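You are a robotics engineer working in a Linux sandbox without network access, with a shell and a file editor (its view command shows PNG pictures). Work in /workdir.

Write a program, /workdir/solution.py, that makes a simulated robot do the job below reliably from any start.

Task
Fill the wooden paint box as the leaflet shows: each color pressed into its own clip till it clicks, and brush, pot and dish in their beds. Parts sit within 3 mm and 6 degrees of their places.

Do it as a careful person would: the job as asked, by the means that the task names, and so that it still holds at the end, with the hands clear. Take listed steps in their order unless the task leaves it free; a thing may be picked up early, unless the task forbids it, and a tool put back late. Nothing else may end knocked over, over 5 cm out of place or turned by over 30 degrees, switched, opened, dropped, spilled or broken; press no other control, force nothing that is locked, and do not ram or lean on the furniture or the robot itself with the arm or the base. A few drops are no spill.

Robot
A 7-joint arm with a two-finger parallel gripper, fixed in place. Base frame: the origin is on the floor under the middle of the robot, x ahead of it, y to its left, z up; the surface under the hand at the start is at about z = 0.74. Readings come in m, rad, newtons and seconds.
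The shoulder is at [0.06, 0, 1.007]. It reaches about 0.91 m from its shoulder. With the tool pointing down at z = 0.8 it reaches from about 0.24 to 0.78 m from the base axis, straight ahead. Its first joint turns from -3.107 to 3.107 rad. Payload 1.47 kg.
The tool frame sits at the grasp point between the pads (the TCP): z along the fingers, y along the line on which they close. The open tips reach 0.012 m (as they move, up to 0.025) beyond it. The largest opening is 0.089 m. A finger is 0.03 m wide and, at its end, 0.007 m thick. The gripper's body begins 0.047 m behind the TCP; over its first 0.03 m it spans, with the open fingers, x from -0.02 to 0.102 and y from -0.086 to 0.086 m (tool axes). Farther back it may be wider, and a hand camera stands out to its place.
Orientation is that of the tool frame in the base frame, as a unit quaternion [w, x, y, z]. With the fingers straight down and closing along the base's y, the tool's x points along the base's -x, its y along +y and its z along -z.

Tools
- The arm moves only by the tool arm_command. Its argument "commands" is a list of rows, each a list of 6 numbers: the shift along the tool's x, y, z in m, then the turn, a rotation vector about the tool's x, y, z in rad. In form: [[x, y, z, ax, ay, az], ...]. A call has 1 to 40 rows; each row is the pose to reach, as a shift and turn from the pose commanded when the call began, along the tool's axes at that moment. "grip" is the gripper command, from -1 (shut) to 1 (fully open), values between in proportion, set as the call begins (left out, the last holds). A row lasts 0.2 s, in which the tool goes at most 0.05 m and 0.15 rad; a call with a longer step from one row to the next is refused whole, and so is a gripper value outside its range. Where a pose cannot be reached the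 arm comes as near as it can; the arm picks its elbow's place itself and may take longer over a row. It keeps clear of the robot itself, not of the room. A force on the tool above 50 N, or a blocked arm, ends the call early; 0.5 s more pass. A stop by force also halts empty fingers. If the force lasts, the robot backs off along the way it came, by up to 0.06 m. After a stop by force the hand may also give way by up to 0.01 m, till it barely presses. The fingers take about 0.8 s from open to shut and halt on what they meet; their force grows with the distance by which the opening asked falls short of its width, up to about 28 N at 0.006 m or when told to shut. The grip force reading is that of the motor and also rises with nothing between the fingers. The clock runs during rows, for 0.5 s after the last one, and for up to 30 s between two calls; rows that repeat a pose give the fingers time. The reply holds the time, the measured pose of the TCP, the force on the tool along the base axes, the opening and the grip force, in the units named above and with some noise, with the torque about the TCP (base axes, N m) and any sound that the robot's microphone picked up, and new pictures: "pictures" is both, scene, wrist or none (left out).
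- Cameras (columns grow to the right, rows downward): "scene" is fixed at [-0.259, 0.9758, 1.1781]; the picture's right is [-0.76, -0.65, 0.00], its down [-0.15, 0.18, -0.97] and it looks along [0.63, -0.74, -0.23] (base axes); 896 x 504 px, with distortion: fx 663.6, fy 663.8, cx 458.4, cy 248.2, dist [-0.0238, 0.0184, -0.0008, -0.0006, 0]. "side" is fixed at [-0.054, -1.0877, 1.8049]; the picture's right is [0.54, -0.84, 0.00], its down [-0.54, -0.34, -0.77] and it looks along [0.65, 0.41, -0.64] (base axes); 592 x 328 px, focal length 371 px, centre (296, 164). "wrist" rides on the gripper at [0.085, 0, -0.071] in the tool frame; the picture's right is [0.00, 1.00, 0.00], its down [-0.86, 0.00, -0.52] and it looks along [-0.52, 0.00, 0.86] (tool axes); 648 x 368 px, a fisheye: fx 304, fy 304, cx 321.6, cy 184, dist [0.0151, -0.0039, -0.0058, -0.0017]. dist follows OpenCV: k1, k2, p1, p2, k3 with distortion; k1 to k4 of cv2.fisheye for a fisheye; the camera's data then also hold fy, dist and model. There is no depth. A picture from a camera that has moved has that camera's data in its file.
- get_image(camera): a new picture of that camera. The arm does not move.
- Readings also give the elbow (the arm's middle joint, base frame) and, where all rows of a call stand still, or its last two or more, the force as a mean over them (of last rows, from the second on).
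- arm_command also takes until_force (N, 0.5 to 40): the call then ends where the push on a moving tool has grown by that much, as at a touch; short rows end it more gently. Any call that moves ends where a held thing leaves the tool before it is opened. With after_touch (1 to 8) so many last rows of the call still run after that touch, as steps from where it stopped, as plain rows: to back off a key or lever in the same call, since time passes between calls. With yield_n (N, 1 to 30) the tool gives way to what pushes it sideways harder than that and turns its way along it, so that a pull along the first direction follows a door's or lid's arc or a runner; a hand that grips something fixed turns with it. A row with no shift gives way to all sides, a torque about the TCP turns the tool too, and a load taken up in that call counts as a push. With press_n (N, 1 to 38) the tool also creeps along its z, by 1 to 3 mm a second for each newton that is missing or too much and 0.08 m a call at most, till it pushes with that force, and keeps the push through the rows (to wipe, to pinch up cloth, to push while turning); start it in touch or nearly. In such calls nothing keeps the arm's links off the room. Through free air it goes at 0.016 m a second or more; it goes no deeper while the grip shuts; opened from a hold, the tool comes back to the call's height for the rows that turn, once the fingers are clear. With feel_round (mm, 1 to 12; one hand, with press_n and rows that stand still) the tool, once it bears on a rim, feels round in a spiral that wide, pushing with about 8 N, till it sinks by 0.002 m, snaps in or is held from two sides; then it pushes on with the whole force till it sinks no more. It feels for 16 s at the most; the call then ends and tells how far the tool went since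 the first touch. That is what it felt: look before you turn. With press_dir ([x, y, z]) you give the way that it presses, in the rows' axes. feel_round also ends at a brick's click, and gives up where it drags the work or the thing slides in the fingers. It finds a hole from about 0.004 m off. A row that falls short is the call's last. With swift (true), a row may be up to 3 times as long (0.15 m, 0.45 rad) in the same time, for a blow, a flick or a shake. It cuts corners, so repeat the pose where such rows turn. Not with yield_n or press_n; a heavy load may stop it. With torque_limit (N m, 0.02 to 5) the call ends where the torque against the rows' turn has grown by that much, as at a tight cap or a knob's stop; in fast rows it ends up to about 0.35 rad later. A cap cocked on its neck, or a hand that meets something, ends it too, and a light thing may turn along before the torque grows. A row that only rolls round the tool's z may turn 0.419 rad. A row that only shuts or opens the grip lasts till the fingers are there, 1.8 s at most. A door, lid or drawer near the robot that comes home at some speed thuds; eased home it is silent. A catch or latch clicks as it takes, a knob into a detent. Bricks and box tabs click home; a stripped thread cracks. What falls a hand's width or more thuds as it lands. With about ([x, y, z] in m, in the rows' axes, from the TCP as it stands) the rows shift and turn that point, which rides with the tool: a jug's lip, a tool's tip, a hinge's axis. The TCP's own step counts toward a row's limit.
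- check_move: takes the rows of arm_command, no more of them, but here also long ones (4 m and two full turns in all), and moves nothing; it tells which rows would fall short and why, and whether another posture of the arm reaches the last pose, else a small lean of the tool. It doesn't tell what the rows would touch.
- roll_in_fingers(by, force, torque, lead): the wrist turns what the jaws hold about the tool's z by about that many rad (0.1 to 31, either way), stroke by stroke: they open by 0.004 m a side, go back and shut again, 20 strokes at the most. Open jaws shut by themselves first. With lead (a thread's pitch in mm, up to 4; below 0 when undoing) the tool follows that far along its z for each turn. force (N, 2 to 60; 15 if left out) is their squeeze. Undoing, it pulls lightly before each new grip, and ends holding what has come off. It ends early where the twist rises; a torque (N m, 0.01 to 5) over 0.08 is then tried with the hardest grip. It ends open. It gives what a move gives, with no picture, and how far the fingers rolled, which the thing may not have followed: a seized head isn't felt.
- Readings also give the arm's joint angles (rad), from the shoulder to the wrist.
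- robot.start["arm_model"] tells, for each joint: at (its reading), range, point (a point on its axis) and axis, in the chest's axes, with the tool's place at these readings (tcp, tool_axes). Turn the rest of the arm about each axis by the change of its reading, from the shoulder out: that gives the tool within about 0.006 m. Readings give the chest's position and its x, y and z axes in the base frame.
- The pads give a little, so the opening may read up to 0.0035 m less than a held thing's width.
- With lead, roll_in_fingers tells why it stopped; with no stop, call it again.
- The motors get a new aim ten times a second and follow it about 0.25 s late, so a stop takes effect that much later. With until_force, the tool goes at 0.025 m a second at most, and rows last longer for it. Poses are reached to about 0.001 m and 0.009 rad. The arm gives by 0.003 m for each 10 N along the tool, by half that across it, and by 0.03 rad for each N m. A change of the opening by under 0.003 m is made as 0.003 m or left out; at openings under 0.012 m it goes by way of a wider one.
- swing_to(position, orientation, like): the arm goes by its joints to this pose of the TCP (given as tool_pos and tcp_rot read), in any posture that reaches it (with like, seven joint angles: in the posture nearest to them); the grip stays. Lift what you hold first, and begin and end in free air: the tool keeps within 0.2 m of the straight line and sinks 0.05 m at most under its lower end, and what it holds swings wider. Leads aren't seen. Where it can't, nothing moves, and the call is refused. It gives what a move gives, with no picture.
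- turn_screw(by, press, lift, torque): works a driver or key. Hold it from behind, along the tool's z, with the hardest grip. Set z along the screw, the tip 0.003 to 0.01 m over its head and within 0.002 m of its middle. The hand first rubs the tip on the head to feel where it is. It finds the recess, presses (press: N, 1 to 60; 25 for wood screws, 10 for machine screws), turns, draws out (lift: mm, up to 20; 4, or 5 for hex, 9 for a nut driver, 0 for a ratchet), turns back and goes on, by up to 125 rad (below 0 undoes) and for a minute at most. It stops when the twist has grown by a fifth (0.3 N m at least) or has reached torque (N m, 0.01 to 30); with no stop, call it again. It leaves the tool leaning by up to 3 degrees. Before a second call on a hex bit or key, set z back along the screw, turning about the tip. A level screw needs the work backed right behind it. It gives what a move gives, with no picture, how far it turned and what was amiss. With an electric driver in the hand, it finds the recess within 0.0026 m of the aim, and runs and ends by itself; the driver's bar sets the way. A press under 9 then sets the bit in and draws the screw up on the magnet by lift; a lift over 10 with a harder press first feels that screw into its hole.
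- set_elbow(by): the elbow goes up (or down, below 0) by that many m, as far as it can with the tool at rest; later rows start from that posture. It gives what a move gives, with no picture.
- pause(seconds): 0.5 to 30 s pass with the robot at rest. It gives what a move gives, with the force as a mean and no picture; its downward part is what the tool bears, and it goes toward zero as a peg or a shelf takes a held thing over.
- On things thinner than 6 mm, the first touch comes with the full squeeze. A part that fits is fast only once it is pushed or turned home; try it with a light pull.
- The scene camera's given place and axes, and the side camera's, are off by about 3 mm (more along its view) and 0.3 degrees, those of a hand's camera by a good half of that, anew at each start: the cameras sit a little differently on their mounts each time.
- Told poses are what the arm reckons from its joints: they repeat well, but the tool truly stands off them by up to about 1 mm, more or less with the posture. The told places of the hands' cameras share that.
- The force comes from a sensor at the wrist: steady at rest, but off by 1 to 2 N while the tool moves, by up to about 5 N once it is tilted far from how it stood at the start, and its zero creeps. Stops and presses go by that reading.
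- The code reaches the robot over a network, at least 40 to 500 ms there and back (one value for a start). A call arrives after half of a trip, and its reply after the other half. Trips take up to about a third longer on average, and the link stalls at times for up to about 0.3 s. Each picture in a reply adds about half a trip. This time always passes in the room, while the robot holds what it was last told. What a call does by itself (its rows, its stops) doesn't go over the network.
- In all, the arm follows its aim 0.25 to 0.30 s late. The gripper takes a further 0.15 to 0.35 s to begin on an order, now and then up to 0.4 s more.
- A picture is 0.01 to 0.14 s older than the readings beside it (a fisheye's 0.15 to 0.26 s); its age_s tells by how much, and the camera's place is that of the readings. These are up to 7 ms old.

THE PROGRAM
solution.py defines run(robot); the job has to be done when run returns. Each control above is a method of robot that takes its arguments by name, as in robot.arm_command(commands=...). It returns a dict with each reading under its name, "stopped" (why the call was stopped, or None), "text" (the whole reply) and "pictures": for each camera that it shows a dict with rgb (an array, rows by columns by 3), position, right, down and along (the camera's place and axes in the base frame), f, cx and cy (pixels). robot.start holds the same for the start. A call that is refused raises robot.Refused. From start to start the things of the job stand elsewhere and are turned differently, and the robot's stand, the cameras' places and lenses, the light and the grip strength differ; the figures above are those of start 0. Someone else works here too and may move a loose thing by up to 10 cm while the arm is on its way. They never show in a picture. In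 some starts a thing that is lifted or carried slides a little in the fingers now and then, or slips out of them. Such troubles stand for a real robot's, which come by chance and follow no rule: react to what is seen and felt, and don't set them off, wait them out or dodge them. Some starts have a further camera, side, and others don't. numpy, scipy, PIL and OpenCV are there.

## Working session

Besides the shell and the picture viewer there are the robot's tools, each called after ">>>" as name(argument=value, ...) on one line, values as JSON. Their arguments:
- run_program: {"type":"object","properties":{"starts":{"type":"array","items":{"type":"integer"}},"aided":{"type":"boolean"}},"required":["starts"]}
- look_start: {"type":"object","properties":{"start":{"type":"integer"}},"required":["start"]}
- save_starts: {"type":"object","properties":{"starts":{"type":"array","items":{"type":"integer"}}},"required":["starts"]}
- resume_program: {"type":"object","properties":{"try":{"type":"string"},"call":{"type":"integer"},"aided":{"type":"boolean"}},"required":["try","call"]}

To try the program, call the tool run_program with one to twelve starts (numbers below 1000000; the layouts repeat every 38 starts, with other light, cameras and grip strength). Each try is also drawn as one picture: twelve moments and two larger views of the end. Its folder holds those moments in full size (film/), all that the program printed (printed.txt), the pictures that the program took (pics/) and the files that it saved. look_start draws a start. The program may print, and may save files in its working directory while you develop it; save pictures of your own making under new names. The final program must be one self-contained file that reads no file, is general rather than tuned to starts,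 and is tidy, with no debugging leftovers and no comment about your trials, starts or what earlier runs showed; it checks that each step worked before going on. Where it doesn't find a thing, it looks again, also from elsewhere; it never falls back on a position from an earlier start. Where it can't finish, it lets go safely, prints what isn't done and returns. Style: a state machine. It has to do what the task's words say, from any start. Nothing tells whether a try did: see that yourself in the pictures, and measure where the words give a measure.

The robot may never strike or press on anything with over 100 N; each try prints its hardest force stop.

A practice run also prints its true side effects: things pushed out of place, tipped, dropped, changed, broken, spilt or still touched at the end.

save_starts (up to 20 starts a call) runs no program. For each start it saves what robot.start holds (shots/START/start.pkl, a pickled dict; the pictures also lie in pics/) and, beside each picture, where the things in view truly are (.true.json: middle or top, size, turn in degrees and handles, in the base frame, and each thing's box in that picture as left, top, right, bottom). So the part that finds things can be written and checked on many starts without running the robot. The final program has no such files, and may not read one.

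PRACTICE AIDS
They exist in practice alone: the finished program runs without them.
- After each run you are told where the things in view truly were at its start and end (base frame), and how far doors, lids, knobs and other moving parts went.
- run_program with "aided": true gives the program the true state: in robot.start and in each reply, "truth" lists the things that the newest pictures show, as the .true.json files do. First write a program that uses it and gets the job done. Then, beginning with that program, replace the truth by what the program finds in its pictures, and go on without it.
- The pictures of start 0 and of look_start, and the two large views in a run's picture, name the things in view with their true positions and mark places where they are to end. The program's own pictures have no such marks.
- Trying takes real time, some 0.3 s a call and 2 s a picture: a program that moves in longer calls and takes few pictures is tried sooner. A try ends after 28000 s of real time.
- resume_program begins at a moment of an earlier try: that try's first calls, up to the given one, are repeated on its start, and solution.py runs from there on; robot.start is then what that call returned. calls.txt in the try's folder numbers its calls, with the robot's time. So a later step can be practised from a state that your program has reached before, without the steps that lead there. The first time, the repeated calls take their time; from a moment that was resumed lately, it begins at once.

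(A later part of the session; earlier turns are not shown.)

>>> run_program(starts=[622840,218839,241932,635475,487646,231507,416578,404096,149841,112345,689889,973477])

```text
start 622840: the program ran to its end; ended at 1219 s after 447 calls; force stops 0; side effects: none; picture: runs/031_start622840/film.png
truly, at the start (base frame, m): water pot middle [0.738, -0.037, 0.766], turned -50.0 degrees; mixing dish middle [0.678, -0.204, 0.759], turned 34.0 degrees; water brush middle [0.694, 0.375, 0.755], turned 78.0 degrees; white paint pan middle [0.477, -0.122, 0.757], turned 147.0 degrees; yellow paint pan middle [0.335, 0.324, 0.748], turned 91.0 degrees; orange paint pan middle [0.567, -0.189, 0.757], turned 63.0 degrees; red paint pan middle [0.39, 0.234, 0.748], turned 57.0 degrees; pink paint pan middle [0.452, 0.342, 0.757], turned 31.0 degrees; purple paint pan middle [0.68, -0.001, 0.757], turned 84.0 degrees; blue paint pan middle [0.697, 0.262, 0.757], turned -33.0 degrees; teal paint pan middle [0.363, -0.213, 0.748], turned -75.0 degrees; green paint pan middle [0.322, -0.096, 0.748], turned -22.0 degrees; brown paint pan middle [0.532, 0.503, 0.757], turned 0.0 degrees; grey paint pan middle [0.482, -0.03, 0.757], turned 135.0 degrees; black paint pan middle [0.488, 0.461, 0.757], turned -177.0 degrees; wooden paint box middle [0.535, 0.15, 0.759], turned -90.0 degrees
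truly, at the end (base frame, m): water pot middle [0.567, 0.07, 0.778], turned -51.0 degrees; mixing dish middle [0.508, 0.071, 0.771], turned 50.0 degrees; water brush middle [0.536, 0.182, 0.767], turned -90.0 degrees; white paint pan middle [0.566, 0.246, 0.769], turned 90.0 degrees; yellow paint pan middle [0.566, 0.221, 0.769], turned 90.0 degrees; orange paint pan middle [0.566, 0.196, 0.769], turned 90.0 degrees; red paint pan middle [0.566, 0.171, 0.769], turned -90.0 degrees; pink paint pan middle [0.566, 0.146, 0.769], turned -90.0 degrees; purple paint pan middle [0.566, 0.121, 0.769], turned 90.0 degrees; blue paint pan middle [0.508, 0.246, 0.769], turned -90.0 degrees; teal paint pan middle [0.508, 0.221, 0.769], turned -90.0 degrees; green paint pan middle [0.508, 0.196, 0.769], turned -90.0 degrees; brown paint pan middle [0.508, 0.171, 0.769], turned -90.0 degrees; grey paint pan middle [0.508, 0.146, 0.769], turned 90.0 degrees; black paint pan middle [0.508, 0.121, 0.769], turned 90.0 degrees; wooden paint box middle [0.537, 0.15, 0.759], turned -90.0 degrees
inspect, orange: it is no longer where it was
The box is filled.

start 218839: the program ran to its end; ended at 1165 s after 453 calls; force stops 0; side effects: none; picture: runs/031_start218839/film.png
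truly, at the start (base frame, m): water pot middle [0.643, 0.289, 0.766], turned -77.0 degrees; mixing dish middle [0.636, -0.096, 0.759], turned -14.0 degrees; water brush middle [0.6, 0.565, 0.755], turned -18.0 degrees; white paint pan middle [0.45, 0.003, 0.757], turned 57.0 degrees; yellow paint pan middle [0.463, 0.491, 0.757], turned -21.0 degrees; orange paint pan middle [0.376, -0.071, 0.748], turned 1.0 degrees; red paint pan middle [0.458, 0.426, 0.757], turned -168.0 degrees; pink paint pan middle [0.416, 0.281, 0.752], turned 159.0 degrees; purple paint pan middle [0.748, 0.111, 0.757], turned -93.0 degrees; blue paint pan middle [0.623, 0.407, 0.757], turned -143.0 degrees; teal paint pan middle [0.307, -0.06, 0.748], turned -108.0 degrees; green paint pan middle [0.489, -0.112, 0.757], turned 135.0 degrees; brown paint pan middle [0.35, 0.226, 0.748], turned -111.0 degrees; grey paint pan middle [0.513, 0.03, 0.757], turned -24.0 degrees; black paint pan middle [0.419, 0.203, 0.753], turned 150.0 degrees
truly, at the end (base frame, m): water pot middle [0.567, 0.121, 0.778], turned -108.0 degrees; mixing dish middle [0.509, 0.121, 0.771], turned 2.0 degrees; water brush middle [0.537, 0.232, 0.767], turned -90.0 degrees; white paint pan middle [0.567, 0.297, 0.769], turned 90.0 degrees; yellow paint pan middle [0.567, 0.272, 0.769], turned -90.0 degrees; orange paint pan middle [0.567, 0.247, 0.769], turned -90.0 degrees; red paint pan middle [0.567, 0.222, 0.769], turned 90.0 degrees; pink paint pan middle [0.567, 0.197, 0.769], turned 90.0 degrees; purple paint pan middle [0.566, 0.172, 0.769], turned -90.0 degrees; blue paint pan middle [0.509, 0.297, 0.769], turned 90.0 degrees; teal paint pan middle [0.509, 0.272, 0.769], turned -90.0 degrees; green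 paint pan middle [0.509, 0.247, 0.769], turned 90.0 degrees; brown paint pan middle [0.509, 0.222, 0.769], turned -90.0 degrees; grey paint pan middle [0.509, 0.197, 0.769], turned -90.0 degrees; black paint pan middle [0.508, 0.172, 0.769], turned 90.0 degrees; wooden paint box middle [0.538, 0.201, 0.759], turned -90.0 degrees
The box is filled.

start 241932: the program ran to its end; ended at 980 s after 417 calls; force stops 0; side effects: none; picture: runs/031_start241932/film.png
truly, at the start (base frame, m): water pot middle [0.707, 0.19, 0.766], turned -62.0 degrees; mixing dish middle [0.592, -0.322, 0.759], turned 163.0 degrees; water brush middle [0.693, 0.301, 0.76], turned -45.0 degrees; white paint pan middle [0.508, -0.171, 0.757], turned 127.0 degrees; yellow paint pan middle [0.384, 0.252, 0.748], turned -90.0 degrees; orange paint pan middle [0.522, -0.109, 0.757], turned -41.0 degrees; red paint pan middle [0.53, 0.387, 0.757], turned 123.0 degrees; pink paint pan middle [0.442, 0.414, 0.757], turned 120.0 degrees; purple paint pan middle [0.706, -0.155, 0.757], turned 44.0 degrees; blue paint pan middle [0.69, -0.059, 0.757], turned -127.0 degrees; teal paint pan middle [0.478, -0.274, 0.757], turned -174.0 degrees; green paint pan middle [0.386, -0.131, 0.748], turned 98.0 degrees; brown paint pan middle [0.377, 0.022, 0.748], turned 155.0 degrees; grey paint pan middle [0.43, -0.214, 0.757], turned 79.0 degrees; black paint pan middle [0.414, 0.149, 0.752], turned 20.0 degrees; wooden paint box middle [0.535, 0.05, 0.759], turned -90.0 degrees
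truly, at the end (base frame, m): water pot middle [0.568, -0.03, 0.778], turned -80.0 degrees; mixing dish middle [0.509, -0.029, 0.771], turned -166.0 degrees; water brush middle [0.538, 0.082, 0.767], turned -89.0 degrees; white paint pan middle [0.567, 0.146, 0.769], turned 90.0 degrees; yellow paint pan middle [0.567, 0.121, 0.769], turned -90.0 degrees; orange paint pan middle [0.567, 0.096, 0.769], turned -90.0 degrees; red paint pan middle [0.567, 0.071, 0.769], turned 90.0 degrees; pink paint pan middle [0.567, 0.046, 0.769], turned 90.0 degrees; purple paint pan middle [0.567, 0.021, 0.769], turned 90.0 degrees; blue paint pan middle [0.509, 0.147, 0.769], turned -90.0 degrees; teal paint pan middle [0.509, 0.122, 0.769], turned -90.0 degrees; green paint pan middle [0.509, 0.097, 0.769], turned 90.0 degrees; brown paint pan middle [0.509, 0.072, 0.769], turned 90.0 degrees; grey paint pan middle [0.509, 0.047, 0.769], turned 90.0 degrees; black paint pan middle [0.509, 0.022, 0.769], turned 90.0 degrees; wooden paint box middle [0.538, 0.05, 0.759], turned -90.0 degrees
The box is filled.

start 635475: the program ran to its end; ended at 1404 s after 508 calls; force stops 0; side effects: none; picture: runs/031_start635475/film.png
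truly, at the start (base frame, m): water pot middle [0.701, -0.034, 0.766], turned 48.0 degrees; mixing dish middle [0.736, -0.216, 0.759], turned -74.0 degrees; water brush middle [0.632, 0.469, 0.755], turned -141.0 degrees; white paint pan middle [0.356, -0.142, 0.748], turned 173.0 degrees; yellow paint pan middle [0.413, 0.108, 0.751], turned -173.0 degrees; orange paint pan middle [0.53, -0.123, 0.757], turned -23.0 degrees; red paint pan middle [0.42, 0.247, 0.754], turned -89.0 degrees; pink paint pan middle [0.541, 0.379, 0.757], turned -105.0 degrees; purple paint pan middle [0.687, 0.163, 0.757], turned -2.0 degrees; blue paint pan middle [0.705, 0.231, 0.757], turned -47.0 degrees; teal paint pan middle [0.574, -0.249, 0.757], turned -18.0 degrees; green paint pan middle [0.338, 0.025, 0.748], turned -81.0 degrees; brown paint pan middle [0.467, 0.49, 0.754], turned 157.0 degrees; grey paint pan middle [0.425, -0.239, 0.755], turned -133.0 degrees; black paint pan middle [0.491, 0.329, 0.757], turned -45.0 degrees; wooden paint box middle [0.535, 0.1, 0.759], turned -90.0 degrees
truly, at the end (base frame, m): water pot middle [0.568, 0.02, 0.778], turned 45.0 degrees; mixing dish middle [0.509, 0.02, 0.771], turned -58.0 degrees; water brush middle [0.537, 0.132, 0.767], turned -89.0 degrees; white paint pan middle [0.565, 0.196, 0.769], turned 90.0 degrees; yellow paint pan middle [0.565, 0.171, 0.769], turned 90.0 degrees; orange paint pan middle [0.565, 0.146, 0.769], turned -90.0 degrees; red paint pan middle [0.565, 0.121, 0.769], turned -90.0 degrees; pink paint pan middle [0.566, 0.096, 0.769], turned -90.0 degrees; purple paint pan middle [0.566, 0.071, 0.769], turned -90.0 degrees; blue paint pan middle [0.507, 0.196, 0.769], turned -90.0 degrees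; teal paint pan middle [0.507, 0.171, 0.769], turned -90.0 degrees; green paint pan middle [0.507, 0.146, 0.769], turned -90.0 degrees; brown paint pan middle [0.507, 0.121, 0.769], turned 90.0 degrees; grey paint pan middle [0.508, 0.096, 0.769], turned 90.0 degrees; black paint pan middle [0.508, 0.071, 0.769], turned -90.0 degrees; wooden paint box middle [0.536, 0.1, 0.759], turned -90.0 degrees
inspect, black: it is no longer where it was
The box is filled.

start 487646: the program ran to its end; ended at 1285 s after 488 calls; force stops 0; side effects: none; picture: runs/031_start487646/film.png
truly, at the start (base frame, m): water pot middle [0.739, 0.32, 0.766], turned -169.0 degrees; mixing dish middle [0.729, -0.058, 0.759], turned -124.0 degrees; water brush middle [0.724, 0.482, 0.755], turned 150.0 degrees; white paint pan middle [0.382, 0.135, 0.748], turned -135.0 degrees; yellow paint pan middle [0.442, 0.521, 0.757], turned 162.0 degrees; orange paint pan middle [0.543, -0.01, 0.757], turned 118.0 degrees; red paint pan middle [0.423, 0.337, 0.755], turned -118.0 degrees; pink paint pan middle [0.494, 0.352, 0.757], turned 83.0 degrees; purple paint pan middle [0.663, 0.095, 0.757], turned -27.0 degrees; blue paint pan middle [0.629, 0.406, 0.757], turned -44.0 degrees; teal paint pan middle [0.419, 0.015, 0.754], turned -56.0 degrees; green paint pan middle [0.502, -0.135, 0.757], turned 144.0 degrees; brown paint pan middle [0.354, 0.431, 0.748], turned 133.0 degrees; grey paint pan middle [0.318, -0.052, 0.748], turned -11.0 degrees; black paint pan middle [0.517, 0.508, 0.757], turned -68.0 degrees; wooden paint box middle [0.535, 0.2, 0.759], turned -90.0 degrees
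truly, at the end (base frame, m): water pot middle [0.566, 0.119, 0.778], turned 162.0 degrees; mixing dish middle [0.508, 0.12, 0.771], turned -121.0 degrees; water brush middle [0.535, 0.231, 0.767], turned -89.0 degrees; white paint pan middle [0.564, 0.296, 0.769], turned 90.0 degrees; yellow paint pan middle [0.564, 0.271, 0.769], turned 90.0 degrees; orange paint pan middle [0.564, 0.246, 0.769], turned 90.0 degrees; red paint pan middle [0.565, 0.221, 0.769], turned -90.0 degrees; pink paint pan middle [0.565, 0.196, 0.769], turned 90.0 degrees; purple paint pan middle [0.565, 0.171, 0.769], turned -90.0 degrees; blue paint pan middle [0.506, 0.295, 0.769], turned -90.0 degrees; teal paint pan middle [0.506, 0.27, 0.769], turned -90.0 degrees; green paint pan middle [0.506, 0.245, 0.769], turned 90.0 degrees; brown paint pan middle [0.507, 0.22, 0.769], turned 90.0 degrees; grey paint pan middle [0.507, 0.195, 0.769], turned -90.0 degrees; black paint pan middle [0.507, 0.17, 0.769], turned -90.0 degrees; wooden paint box middle [0.536, 0.199, 0.759], turned -90.0 degrees
The box is filled.

start 231507: the program ran to its end; ended at 1264 s after 479 calls; force stops 0; side effects: none; picture: runs/031_start231507/film.png
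truly, at the start (base frame, m): water pot middle [0.721, 0.011, 0.766], turned 121.0 degrees; mixing dish middle [0.697, -0.264, 0.759], turned 172.0 degrees; water brush middle [0.744, 0.293, 0.755], turned -7.0 degrees; white paint pan middle [0.497, -0.145, 0.757], turned 28.0 degrees; yellow paint pan middle [0.496, 0.436, 0.755], turned -53.0 degrees; orange paint pan middle [0.564, -0.215, 0.757], turned -63.0 degrees; red paint pan middle [0.481, 0.384, 0.757], turned -57.0 degrees; pink paint pan middle [0.432, 0.338, 0.757], turned 84.0 degrees; purple paint pan middle [0.654, -0.135, 0.757], turned -148.0 degrees; blue paint pan middle [0.719, 0.22, 0.757], turned -130.0 degrees; teal paint pan middle [0.39, -0.114, 0.748], turned 13.0 degrees; green paint pan middle [0.537, -0.319, 0.757], turned -169.0 degrees; brown paint pan middle [0.537, 0.374, 0.757], turned 174.0 degrees; grey paint pan middle [0.476, -0.313, 0.757], turned -123.0 degrees; black paint pan middle [0.413, 0.208, 0.748], turned 86.0 degrees; wooden paint box middle [0.535, 0.05, 0.759], turned -90.0 degrees
truly, at the end (base frame, m): water pot middle [0.567, -0.032, 0.778], turned 117.0 degrees; mixing dish middle [0.507, -0.032, 0.771], turned -173.0 degrees; water brush middle [0.538, 0.079, 0.767], turned -90.0 degrees; white paint pan middle [0.565, 0.144, 0.769], turned 90.0 degrees; yellow paint pan middle [0.565, 0.119, 0.769], turned -90.0 degrees; orange paint pan middle [0.565, 0.094, 0.769], turned -90.0 degrees; red paint pan middle [0.565, 0.069, 0.769], turned -90.0 degrees; pink paint pan middle [0.566, 0.044, 0.769], turned 90.0 degrees; purple paint pan middle [0.566, 0.019, 0.769], turned -90.0 degrees; blue paint pan middle [0.507, 0.144, 0.769], turned 90.0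 degrees; teal paint pan middle [0.507, 0.119, 0.769], turned 90.0 degrees; green paint pan middle [0.507, 0.094, 0.769], turned -90.0 degrees; brown paint pan middle [0.507, 0.069, 0.769], turned 90.0 degrees; grey paint pan middle [0.508, 0.044, 0.769], turned -90.0 degrees; black paint pan middle [0.508, 0.019, 0.769], turned 90.0 degrees; wooden paint box middle [0.536, 0.048, 0.759], turned -90.0 degrees
inspect, blue: it is no longer where it was
The box is filled.

start 416578: the program ran to its end; ended at 1328 s after 480 calls; force stops 0; side effects: none; picture: runs/031_start416578/film.png
truly, at the start (base frame, m): water pot middle [0.677, -0.064, 0.766], turned 116.0 degrees; mixing dish middle [0.764, -0.103, 0.759], turned 134.0 degrees; water brush middle [0.741, 0.454, 0.755], turned -4.0 degrees; white paint pan middle [0.537, -0.199, 0.757], turned 80.0 degrees; yellow paint pan middle [0.552, 0.361, 0.757], turned -86.0 degrees; orange paint pan middle [0.47, -0.172, 0.754], turned 101.0 degrees; red paint pan middle [0.393, 0.434, 0.748], turned -143.0 degrees; pink paint pan middle [0.486, 0.427, 0.757], turned 28.0 degrees; purple paint pan middle [0.788, 0.127, 0.757], turned -104.0 degrees; blue paint pan middle [0.697, 0.188, 0.757], turned -48.0 degrees; teal paint pan middle [0.439, 0.071, 0.748], turned -111.0 degrees; green paint pan middle [0.593, -0.236, 0.755], turned -168.0 degrees; brown paint pan middle [0.473, 0.198, 0.755], turned 55.0 degrees; grey paint pan middle [0.577, -0.045, 0.757], turned 89.0 degrees; black paint pan middle [0.432, 0.26, 0.748], turned -70.0 degrees; squishy toy middle [0.6, -0.591, 0.926]
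truly, at the end (base frame, m): water pot middle [0.615, 0.07, 0.778], turned 129.0 degrees; mixing dish middle [0.556, 0.07, 0.771], turned 136.0 degrees; water brush middle [0.585, 0.18, 0.767], turned -90.0 degrees; white paint pan middle [0.614, 0.245, 0.769], turned 90.0 degrees; yellow paint pan middle [0.614, 0.22, 0.769], turned -90.0 degrees; orange paint pan middle [0.614, 0.195, 0.769], turned -90.0 degrees; red paint pan middle [0.614, 0.17, 0.769], turned 90.0 degrees; pink paint pan middle [0.614, 0.145, 0.769], turned -90.0 degrees; purple paint pan middle [0.614, 0.12, 0.769], turned -90.0 degrees; blue paint pan middle [0.556, 0.245, 0.769], turned -90.0 degrees; teal paint pan middle [0.556, 0.22, 0.769], turned -90.0 degrees; green paint pan middle [0.556, 0.195, 0.769], turned -90.0 degrees; brown paint pan middle [0.556, 0.17, 0.769], turned 90.0 degrees; grey paint pan middle [0.556, 0.145, 0.769], turned 90.0 degrees; black paint pan middle [0.556, 0.12, 0.769], turned -90.0 degrees; wooden paint box middle [0.585, 0.149, 0.759], turned -90.0 degrees
inspect, orange: it is no longer where it was
The box is filled.

start 404096: the program ran to its end; ended at 1470 s after 540 calls; force stops 0; side effects: none; picture: runs/031_start404096/film.png
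truly, at the start (base frame, m): water pot middle [0.675, 0.229, 0.766], turned -122.0 degrees; mixing dish middle [0.706, -0.107, 0.759], turned 40.0 degrees; water brush middle [0.658, 0.542, 0.758], turned 68.0 degrees; white paint pan middle [0.437, -0.144, 0.757], turned -161.0 degrees; yellow paint pan middle [0.359, 0.273, 0.748], turned 95.0 degrees; orange paint pan middle [0.316, 0.094, 0.748], turned 24.0 degrees; red paint pan middle [0.557, 0.449, 0.757], turned 178.0 degrees; pink paint pan middle [0.278, 0.332, 0.748], turned -160.0 degrees; purple paint pan middle [0.737, 0.035, 0.757], turned 5.0 degrees; blue paint pan middle [0.723, 0.307, 0.757], turned -107.0 degrees; teal paint pan middle [0.486, -0.186, 0.755], turned 1.0 degrees; green paint pan middle [0.43, -0.02, 0.757], turned 99.0 degrees; brown paint pan middle [0.394, 0.149, 0.748], turned -82.0 degrees; grey paint pan middle [0.491, -0.024, 0.757], turned 116.0 degrees; black paint pan middle [0.421, 0.398, 0.754], turned -45.0 degrees; wooden paint box middle [0.535, 0.2, 0.759], turned -90.0 degrees
truly, at the end (base frame, m): water pot middle [0.567, 0.121, 0.778], turned -54.0 degrees; mixing dish middle [0.508, 0.121, 0.771], turned 54.0 degrees; water brush middle [0.537, 0.233, 0.767], turned -90.0 degrees; white paint pan middle [0.567, 0.297, 0.769], turned -90.0 degrees; yellow paint pan middle [0.566, 0.272, 0.769], turned 90.0 degrees; orange paint pan middle [0.566, 0.247, 0.769], turned -90.0 degrees; red paint pan middle [0.566, 0.222, 0.769], turned 90.0 degrees; pink paint pan middle [0.566, 0.197, 0.769], turned 90.0 degrees; purple paint pan middle [0.566, 0.172, 0.769], turned -90.0 degrees; blue paint pan middle [0.509, 0.297, 0.769], turned -90.0 degrees; teal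 paint pan middle [0.508, 0.272, 0.769], turned -90.0 degrees; green paint pan middle [0.508, 0.247, 0.769], turned 90.0 degrees; brown paint pan middle [0.508, 0.222, 0.769], turned -90.0 degrees; grey paint pan middle [0.508, 0.197, 0.769], turned 90.0 degrees; black paint pan middle [0.508, 0.172, 0.769], turned -90.0 degrees; wooden paint box middle [0.537, 0.201, 0.759], turned -90.0 degrees
inspect, yellow: it is no longer where it was
insert, pot: it does not go in
The box is filled.

start 149841: the program ran to its end; ended at 1231 s after 476 calls; force stops 0; side effects: none; picture: runs/031_start149841/film.png
truly, at the start (base frame, m): water pot middle [0.669, 0.218, 0.766], turned -95.0 degrees; mixing dish middle [0.678, -0.157, 0.759], turned 83.0 degrees; water brush middle [0.641, 0.411, 0.755], turned -11.0 degrees; white paint pan middle [0.432, -0.172, 0.757], turned -73.0 degrees; yellow paint pan middle [0.562, 0.474, 0.757], turned 136.0 degrees; orange paint pan middle [0.491, -0.15, 0.757], turned 176.0 degrees; red paint pan middle [0.499, 0.431, 0.757], turned -83.0 degrees; pink paint pan middle [0.455, 0.306, 0.757], turned 161.0 degrees; purple paint pan middle [0.653, 0.02, 0.757], turned 88.0 degrees; blue paint pan middle [0.665, 0.08, 0.757], turned -71.0 degrees; teal paint pan middle [0.389, 0.025, 0.748], turned -81.0 degrees; green paint pan middle [0.462, -0.074, 0.757], turned 61.0 degrees; brown paint pan middle [0.523, 0.357, 0.757], turned 31.0 degrees; grey paint pan middle [0.505, -0.215, 0.757], turned -70.0 degrees; black paint pan middle [0.352, 0.137, 0.748], turned -30.0 degrees
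truly, at the end (base frame, m): water pot middle [0.568, 0.021, 0.778], turned -113.0 degrees; mixing dish middle [0.509, 0.021, 0.771], turned 98.0 degrees; water brush middle [0.539, 0.133, 0.767], turned -90.0 degrees; white paint pan middle [0.566, 0.196, 0.769], turned -90.0 degrees; yellow paint pan middle [0.566, 0.171, 0.769], turned 90.0 degrees; orange paint pan middle [0.566, 0.146, 0.769], turned 90.0 degrees; red paint pan middle [0.567, 0.121, 0.769], turned -90.0 degrees; pink paint pan middle [0.567, 0.096, 0.769], turned 90.0 degrees; purple paint pan middle [0.567, 0.071, 0.769], turned 90.0 degrees; blue paint pan middle [0.508, 0.196, 0.769], turned -90.0 degrees; teal paint pan middle [0.508, 0.171, 0.769], turned -90.0 degrees; green paint pan middle [0.508, 0.146, 0.769], turned 90.0 degrees; brown paint pan middle [0.509, 0.121, 0.769], turned -90.0 degrees; grey paint pan middle [0.509, 0.096, 0.769], turned -90.0 degrees; black paint pan middle [0.509, 0.071, 0.769], turned -90.0 degrees; wooden paint box middle [0.538, 0.1, 0.759], turned -90.0 degrees
inspect, red: it is no longer where it was
The box is filled.

start 112345: the program ran to its end; ended at 2131 s after 812 calls; force stops 0; side effects: none; picture: runs/031_start112345/film.png
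truly, at the start (base frame, m): water pot middle [0.716, 0.173, 0.766], turned 36.0 degrees; mixing dish middle [0.783, -0.158, 0.759], turned -45.0 degrees; water brush middle [0.788, 0.406, 0.755], turned -110.0 degrees; white paint pan middle [0.474, 0.139, 0.755], turned -98.0 degrees; yellow paint pan middle [0.606, 0.506, 0.757], turned -55.0 degrees; orange paint pan middle [0.576, -0.085, 0.757], turned -143.0 degrees; red paint pan middle [0.406, 0.398, 0.748], turned 72.0 degrees; pink paint pan middle [0.481, 0.072, 0.757], turned 84.0 degrees; purple paint pan middle [0.781, -0.059, 0.757], turned 95.0 degrees; blue paint pan middle [0.699, 0.232, 0.757], turned -112.0 degrees; teal paint pan middle [0.438, 0.201, 0.748], turned -40.0 degrees; green paint pan middle [0.384, 0.115, 0.748], turned -130.0 degrees; brown paint pan middle [0.621, 0.391, 0.757], turned -2.0 degrees; grey paint pan middle [0.562, -0.178, 0.757], turned 115.0 degrees; black paint pan middle [0.44, 0.291, 0.748], turned -22.0 degrees
truly, at the end (base frame, m): water pot middle [0.616, 0.07, 0.778], turned 17.0 degrees; mixing dish middle [0.557, 0.07, 0.771], turned -31.0 degrees; water brush middle [0.585, 0.181, 0.767], turned -89.0 degrees; white paint pan middle [0.614, 0.246, 0.769], turned -90.0 degrees; yellow paint pan middle [0.614, 0.221, 0.769], turned -90.0 degrees; orange paint pan middle [0.614, 0.196, 0.769], turned -90.0 degrees; red paint pan middle [0.614, 0.171, 0.769], turned -90.0 degrees; pink paint pan middle [0.614, 0.146, 0.769], turned -90.0 degrees; purple paint pan middle [0.614, 0.121, 0.769], turned 90.0 degrees; blue paint pan middle [0.556, 0.246, 0.769], turned -90.0 degrees; teal paint pan middle [0.556, 0.221, 0.769], turned -90.0 degrees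; green paint pan middle [0.556, 0.196, 0.769], turned -90.0 degrees; brown paint pan middle [0.556, 0.171, 0.769], turned -90.0 degrees; grey paint pan middle [0.556, 0.146, 0.769], turned 90.0 degrees; black paint pan middle [0.556, 0.121, 0.769], turned -90.0 degrees; wooden paint box middle [0.585, 0.15, 0.759], turned -90.0 degrees
carry, white: the arm did not get there (stopped in row 17: the held thing left the tool; the commanded pose is now the measured one)
white slipped out of the fingers
set_down, white: the arm did not get there (stopped in row 5: the held thing left the tool; the commanded pose is now the measured one)
white slipped out of the fingers
carry, red: it has slid in the fingers
take, pink: the fingers met something on the way down
The box is filled.

start 689889: the program ran to its end; ended at 1201 s after 466 calls; force stops 0; side effects: none; picture: runs/031_start689889/film.png
truly, at the start (base frame, m): water pot middle [0.673, 0.278, 0.766], turned 144.0 degrees; mixing dish middle [0.635, -0.02, 0.759], turned -64.0 degrees; water brush middle [0.691, 0.473, 0.755], turned -70.0 degrees; white paint pan middle [0.448, -0.092, 0.757], turned -179.0 degrees; yellow paint pan middle [0.482, 0.555, 0.757], turned 129.0 degrees; orange paint pan middle [0.359, 0.024, 0.748], turned -91.0 degrees; red paint pan middle [0.555, 0.505, 0.757], turned 135.0 degrees; pink paint pan middle [0.389, 0.493, 0.748], turned -119.0 degrees; purple paint pan middle [0.723, 0.149, 0.757], turned 133.0 degrees; blue paint pan middle [0.608, 0.377, 0.757], turned 157.0 degrees; teal paint pan middle [0.569, -0.205, 0.751], turned 103.0 degrees; green paint pan middle [0.486, -0.188, 0.754], turned -143.0 degrees; brown paint pan middle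 [0.361, 0.183, 0.748], turned -53.0 degrees; grey paint pan middle [0.377, 0.113, 0.748], turned 172.0 degrees; black paint pan middle [0.56, 0.554, 0.757], turned -104.0 degrees
truly, at the end (base frame, m): water pot middle [0.569, 0.122, 0.778], turned 113.0 degrees; mixing dish middle [0.509, 0.122, 0.771], turned -62.0 degrees; water brush middle [0.539, 0.233, 0.767], turned -90.0 degrees; white paint pan middle [0.567, 0.297, 0.769], turned 90.0 degrees; yellow paint pan middle [0.567, 0.272, 0.769], turned 90.0 degrees; orange paint pan middle [0.567, 0.247, 0.769], turned -90.0 degrees; red paint pan middle [0.567, 0.222, 0.769], turned 90.0 degrees; pink paint pan middle [0.567, 0.197, 0.769], turned 90.0 degrees; purple paint pan middle [0.567, 0.172, 0.769], turned 90.0 degrees; blue paint pan middle [0.509, 0.298, 0.769], turned -90.0 degrees; teal paint pan middle [0.509, 0.273, 0.769], turned -90.0 degrees; green paint pan middle [0.509, 0.248, 0.769], turned -90.0 degrees; brown paint pan middle [0.509, 0.223, 0.769], turned -90.0 degrees; grey paint pan middle [0.509, 0.198, 0.769], turned 90.0 degrees; black paint pan middle [0.509, 0.173, 0.769], turned -90.0 degrees; wooden paint box middle [0.538, 0.202, 0.759], turned -90.0 degrees
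The box is filled.

start 973477: the program ran to its end; ended at 1032 s after 434 calls; force stops 0; side effects: none; picture: runs/031_start973477/film.png
truly, at the start (base frame, m): water pot middle [0.734, 0.182, 0.766], turned -65.0 degrees; mixing dish middle [0.72, -0.236, 0.759], turned 69.0 degrees; water brush middle [0.595, 0.412, 0.755], turned -165.0 degrees; white paint pan middle [0.49, -0.265, 0.757], turned 9.0 degrees; yellow paint pan middle [0.466, 0.227, 0.757], turned -123.0 degrees; orange paint pan middle [0.324, -0.081, 0.748], turned -28.0 degrees; red paint pan middle [0.509, 0.303, 0.757], turned -21.0 degrees; pink paint pan middle [0.431, 0.381, 0.757], turned 105.0 degrees; purple paint pan middle [0.709, 0.064, 0.757], turned 117.0 degrees; blue paint pan middle [0.733, 0.248, 0.757], turned 176.0 degrees; teal paint pan middle [0.574, -0.281, 0.757], turned -70.0 degrees; green paint pan middle [0.496, -0.321, 0.757], turned -135.0 degrees; brown paint pan middle [0.457, 0.285, 0.757], turned -115.0 degrees; grey paint pan middle [0.421, -0.174, 0.754], turned 65.0 degrees; black paint pan middle [0.421, -0.018, 0.754], turned -85.0 degrees; wooden paint box middle [0.535, 0.05, 0.759], turned -90.0 degrees
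truly, at the end (base frame, m): water pot middle [0.566, -0.031, 0.778], turned -82.0 degrees; mixing dish middle [0.508, -0.032, 0.771], turned 87.0 degrees; water brush middle [0.535, 0.08, 0.767], turned -90.0 degrees; white paint pan middle [0.564, 0.145, 0.769], turned 91.0 degrees; yellow paint pan middle [0.565, 0.12, 0.769], turned -89.0 degrees; orange paint pan middle [0.565, 0.095, 0.769], turned -90.0 degrees; red paint pan middle [0.565, 0.07, 0.769], turned -90.0 degrees; pink paint pan middle [0.565, 0.045, 0.769], turned 90.0 degrees; purple paint pan middle [0.565, 0.02, 0.769], turned 90.0 degrees; blue paint pan middle [0.506, 0.145, 0.769], turned 90.0 degrees; teal paint pan middle [0.507, 0.12, 0.769], turned -90.0 degrees; green paint pan middle [0.507, 0.095, 0.769], turned -90.0 degrees; brown paint pan middle [0.507, 0.07, 0.769], turned -90.0 degrees; grey paint pan middle [0.507, 0.045, 0.769], turned -89.0 degrees; black paint pan middle [0.507, 0.02, 0.769], turned -90.0 degrees; wooden paint box middle [0.536, 0.049, 0.759], turned -90.0 degrees
The box is filled.
```

```bash
cd /workdir; cat > chk031.py <<'E'
import numpy as np
R={
622840:"567 70 508 71 536 182 566 246 566 221 566 196 566 171 566 146 566 121 508 246 508 221 508 196 508 171 508 146 508 121 537 150",
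218839:"567 121 509 121 537 232 567 297 567 272 567 247 567 222 567 197 566 172 509 297 509 272 509 247 509 222 509 197 508 172 538 201",
241932:"568 -30 509 -29 538 82 567 146 567 121 567 96 567 71 567 46 567 21 509 147 509 122 509 97 509 72 509 47 509 22 538 50",
635475:"568 20 509 20 537 132 565 196 565 171 565 146 565 121 566 96 566 71 507 196 507 171 507 146 507 121 508 96 508 71 536 100",
487646:"566 119 508 120 535 231 564 296 564 271 564 246 565 221 565 196 565 171 506 295 506 270 506 245 507 220 507 195 507 170 536 199",
231507:"567 -32 507 -32 538 79 565 144 565 119 565 94 565 69 566 44 566 19 507 144 507 119 507 94 507 69 508 44 508 19 536 48",
416578:"615 70 556 70 585 180 614 245 614 220 614 195 614 170 614 145 614 120 556 245 556 220 556 195 556 170 556 145 556 120 585 149",
404096:"567 121 508 121 537 233 567 297 566 272 566 247 566 222 566 197 566 172 509 297 508 272 508 247 508 222 508 197 508 172 537 201",
149841:"568 21 509 21 539 133 566 196 566 171 566 146 567 121 567 96 567 71 508 196 508 171 508 146 509 121 509 96 509 71 538 100",
112345:"616 70 557 70 585 181 614 246 614 221 614 196 614 171 614 146 614 121 556 246 556 221 556 196 556 171 556 146 556 121 585 150",
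689889:"569 122 509 122 539 233 567 297 567 272 567 247 567 222 567 197 567 172 509 298 509 273 509 248 509 223 509 198 509 173 538 202",
973477:"566 -31 508 -32 535 80 564 145 565 120 565 95 565 70 565 45 565 20 506 145 507 120 507 95 507 70 507 45 507 20 536 49"}
P=np.array([(30,-80),(-29,-80),(0,31.5)]+[(29,96-25*i) for i in range(6)]+[(-29,96-25*i) for i in range(6)])
for s,t in R.items():
    v=np.array(t.split(),float).reshape(-1,2); d=np.linalg.norm(v[:-1]-v[-1]-P,axis=1)
    print(s,"pot %.1f dish %.1f brush %.1f pans<=%.1f"%(d[0],d[1],d[2],d[3:].max()))
E
python chk031.py
for k in "slipped out" "has slid" "not go in" "no longer" "met something" "is filled"; do echo "$k: $(cat runs/03[01]_start*/printed.txt | grep -c "$k")"; done
cmp solution.py runs/031_start973477/solution.py && cmp solution.py runs/030_start883755/solution.py && echo "solution.py is the file that was run"; cp solution.py final_031.py
```

```text
622840 pot 0.0 dish 1.0 brush 1.1 pans<=0.0
218839 pot 1.0 dish 0.0 brush 1.1 pans<=1.0
241932 pot 0.0 dish 1.0 brush 0.5 pans<=1.0
635475 pot 2.0 dish 2.0 brush 1.1 pans<=1.0
487646 pot 0.0 dish 1.4 brush 1.1 pans<=1.4
231507 pot 1.0 dish 0.0 brush 2.1 pans<=1.0
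416578 pot 1.0 dish 1.0 brush 0.5 pans<=0.0
404096 pot 0.0 dish 0.0 brush 0.5 pans<=1.0
149841 pot 1.0 dish 1.0 brush 1.8 pans<=1.0
112345 pot 1.0 dish 1.0 brush 0.5 pans<=0.0
689889 pot 1.0 dish 0.0 brush 1.1 pans<=1.0
973477 pot 0.0 dish 1.4 brush 1.1 pans<=1.0
slipped out: 7
has slid: 8
not go in: 2
no longer: 9
met something: 1
is filled: 24
solution.py is the file that was run
```

View /workdir/runs/031_start112345/film.png

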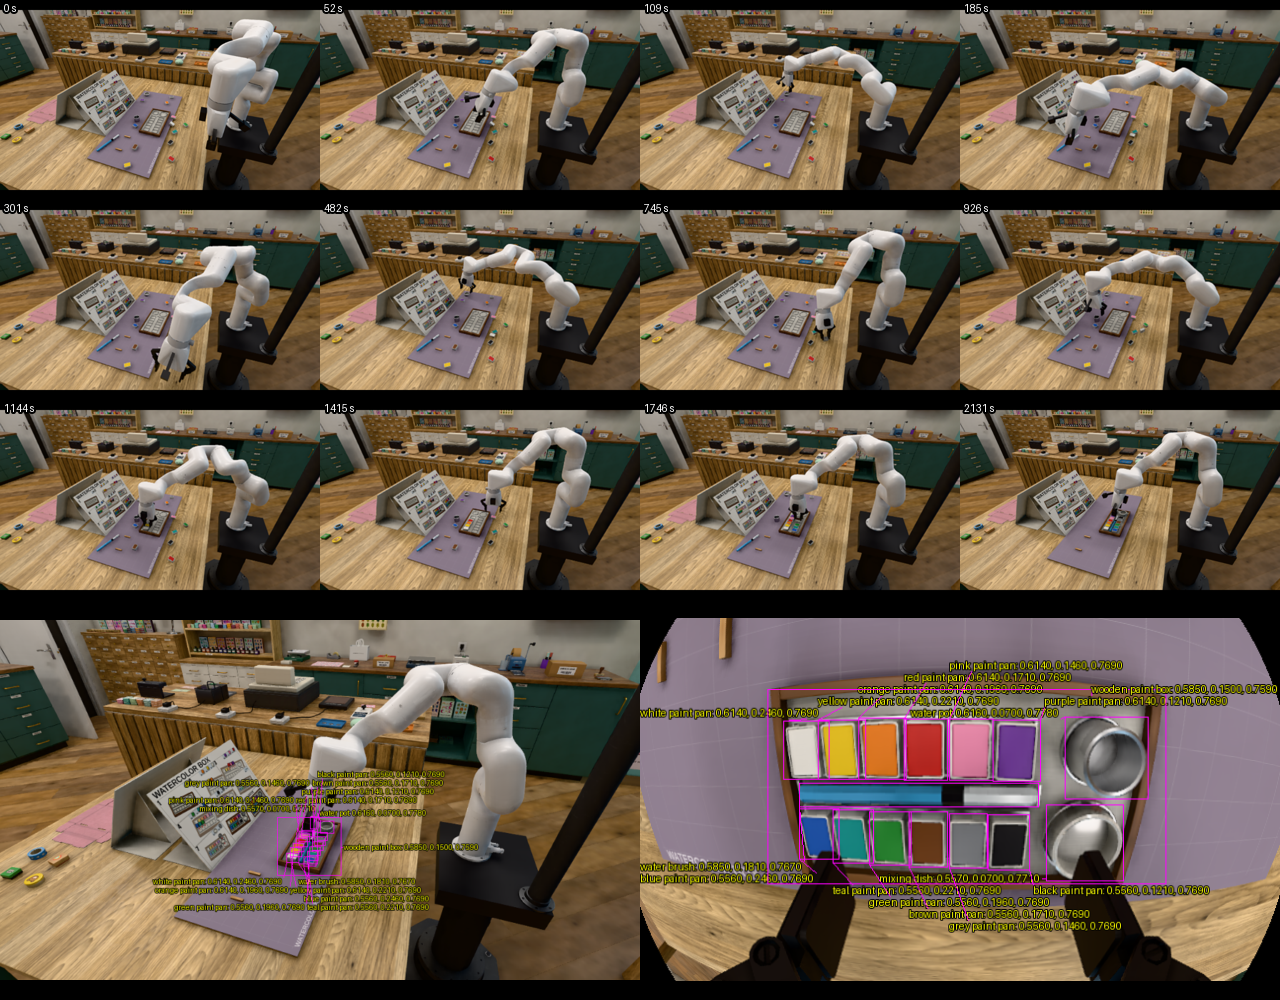

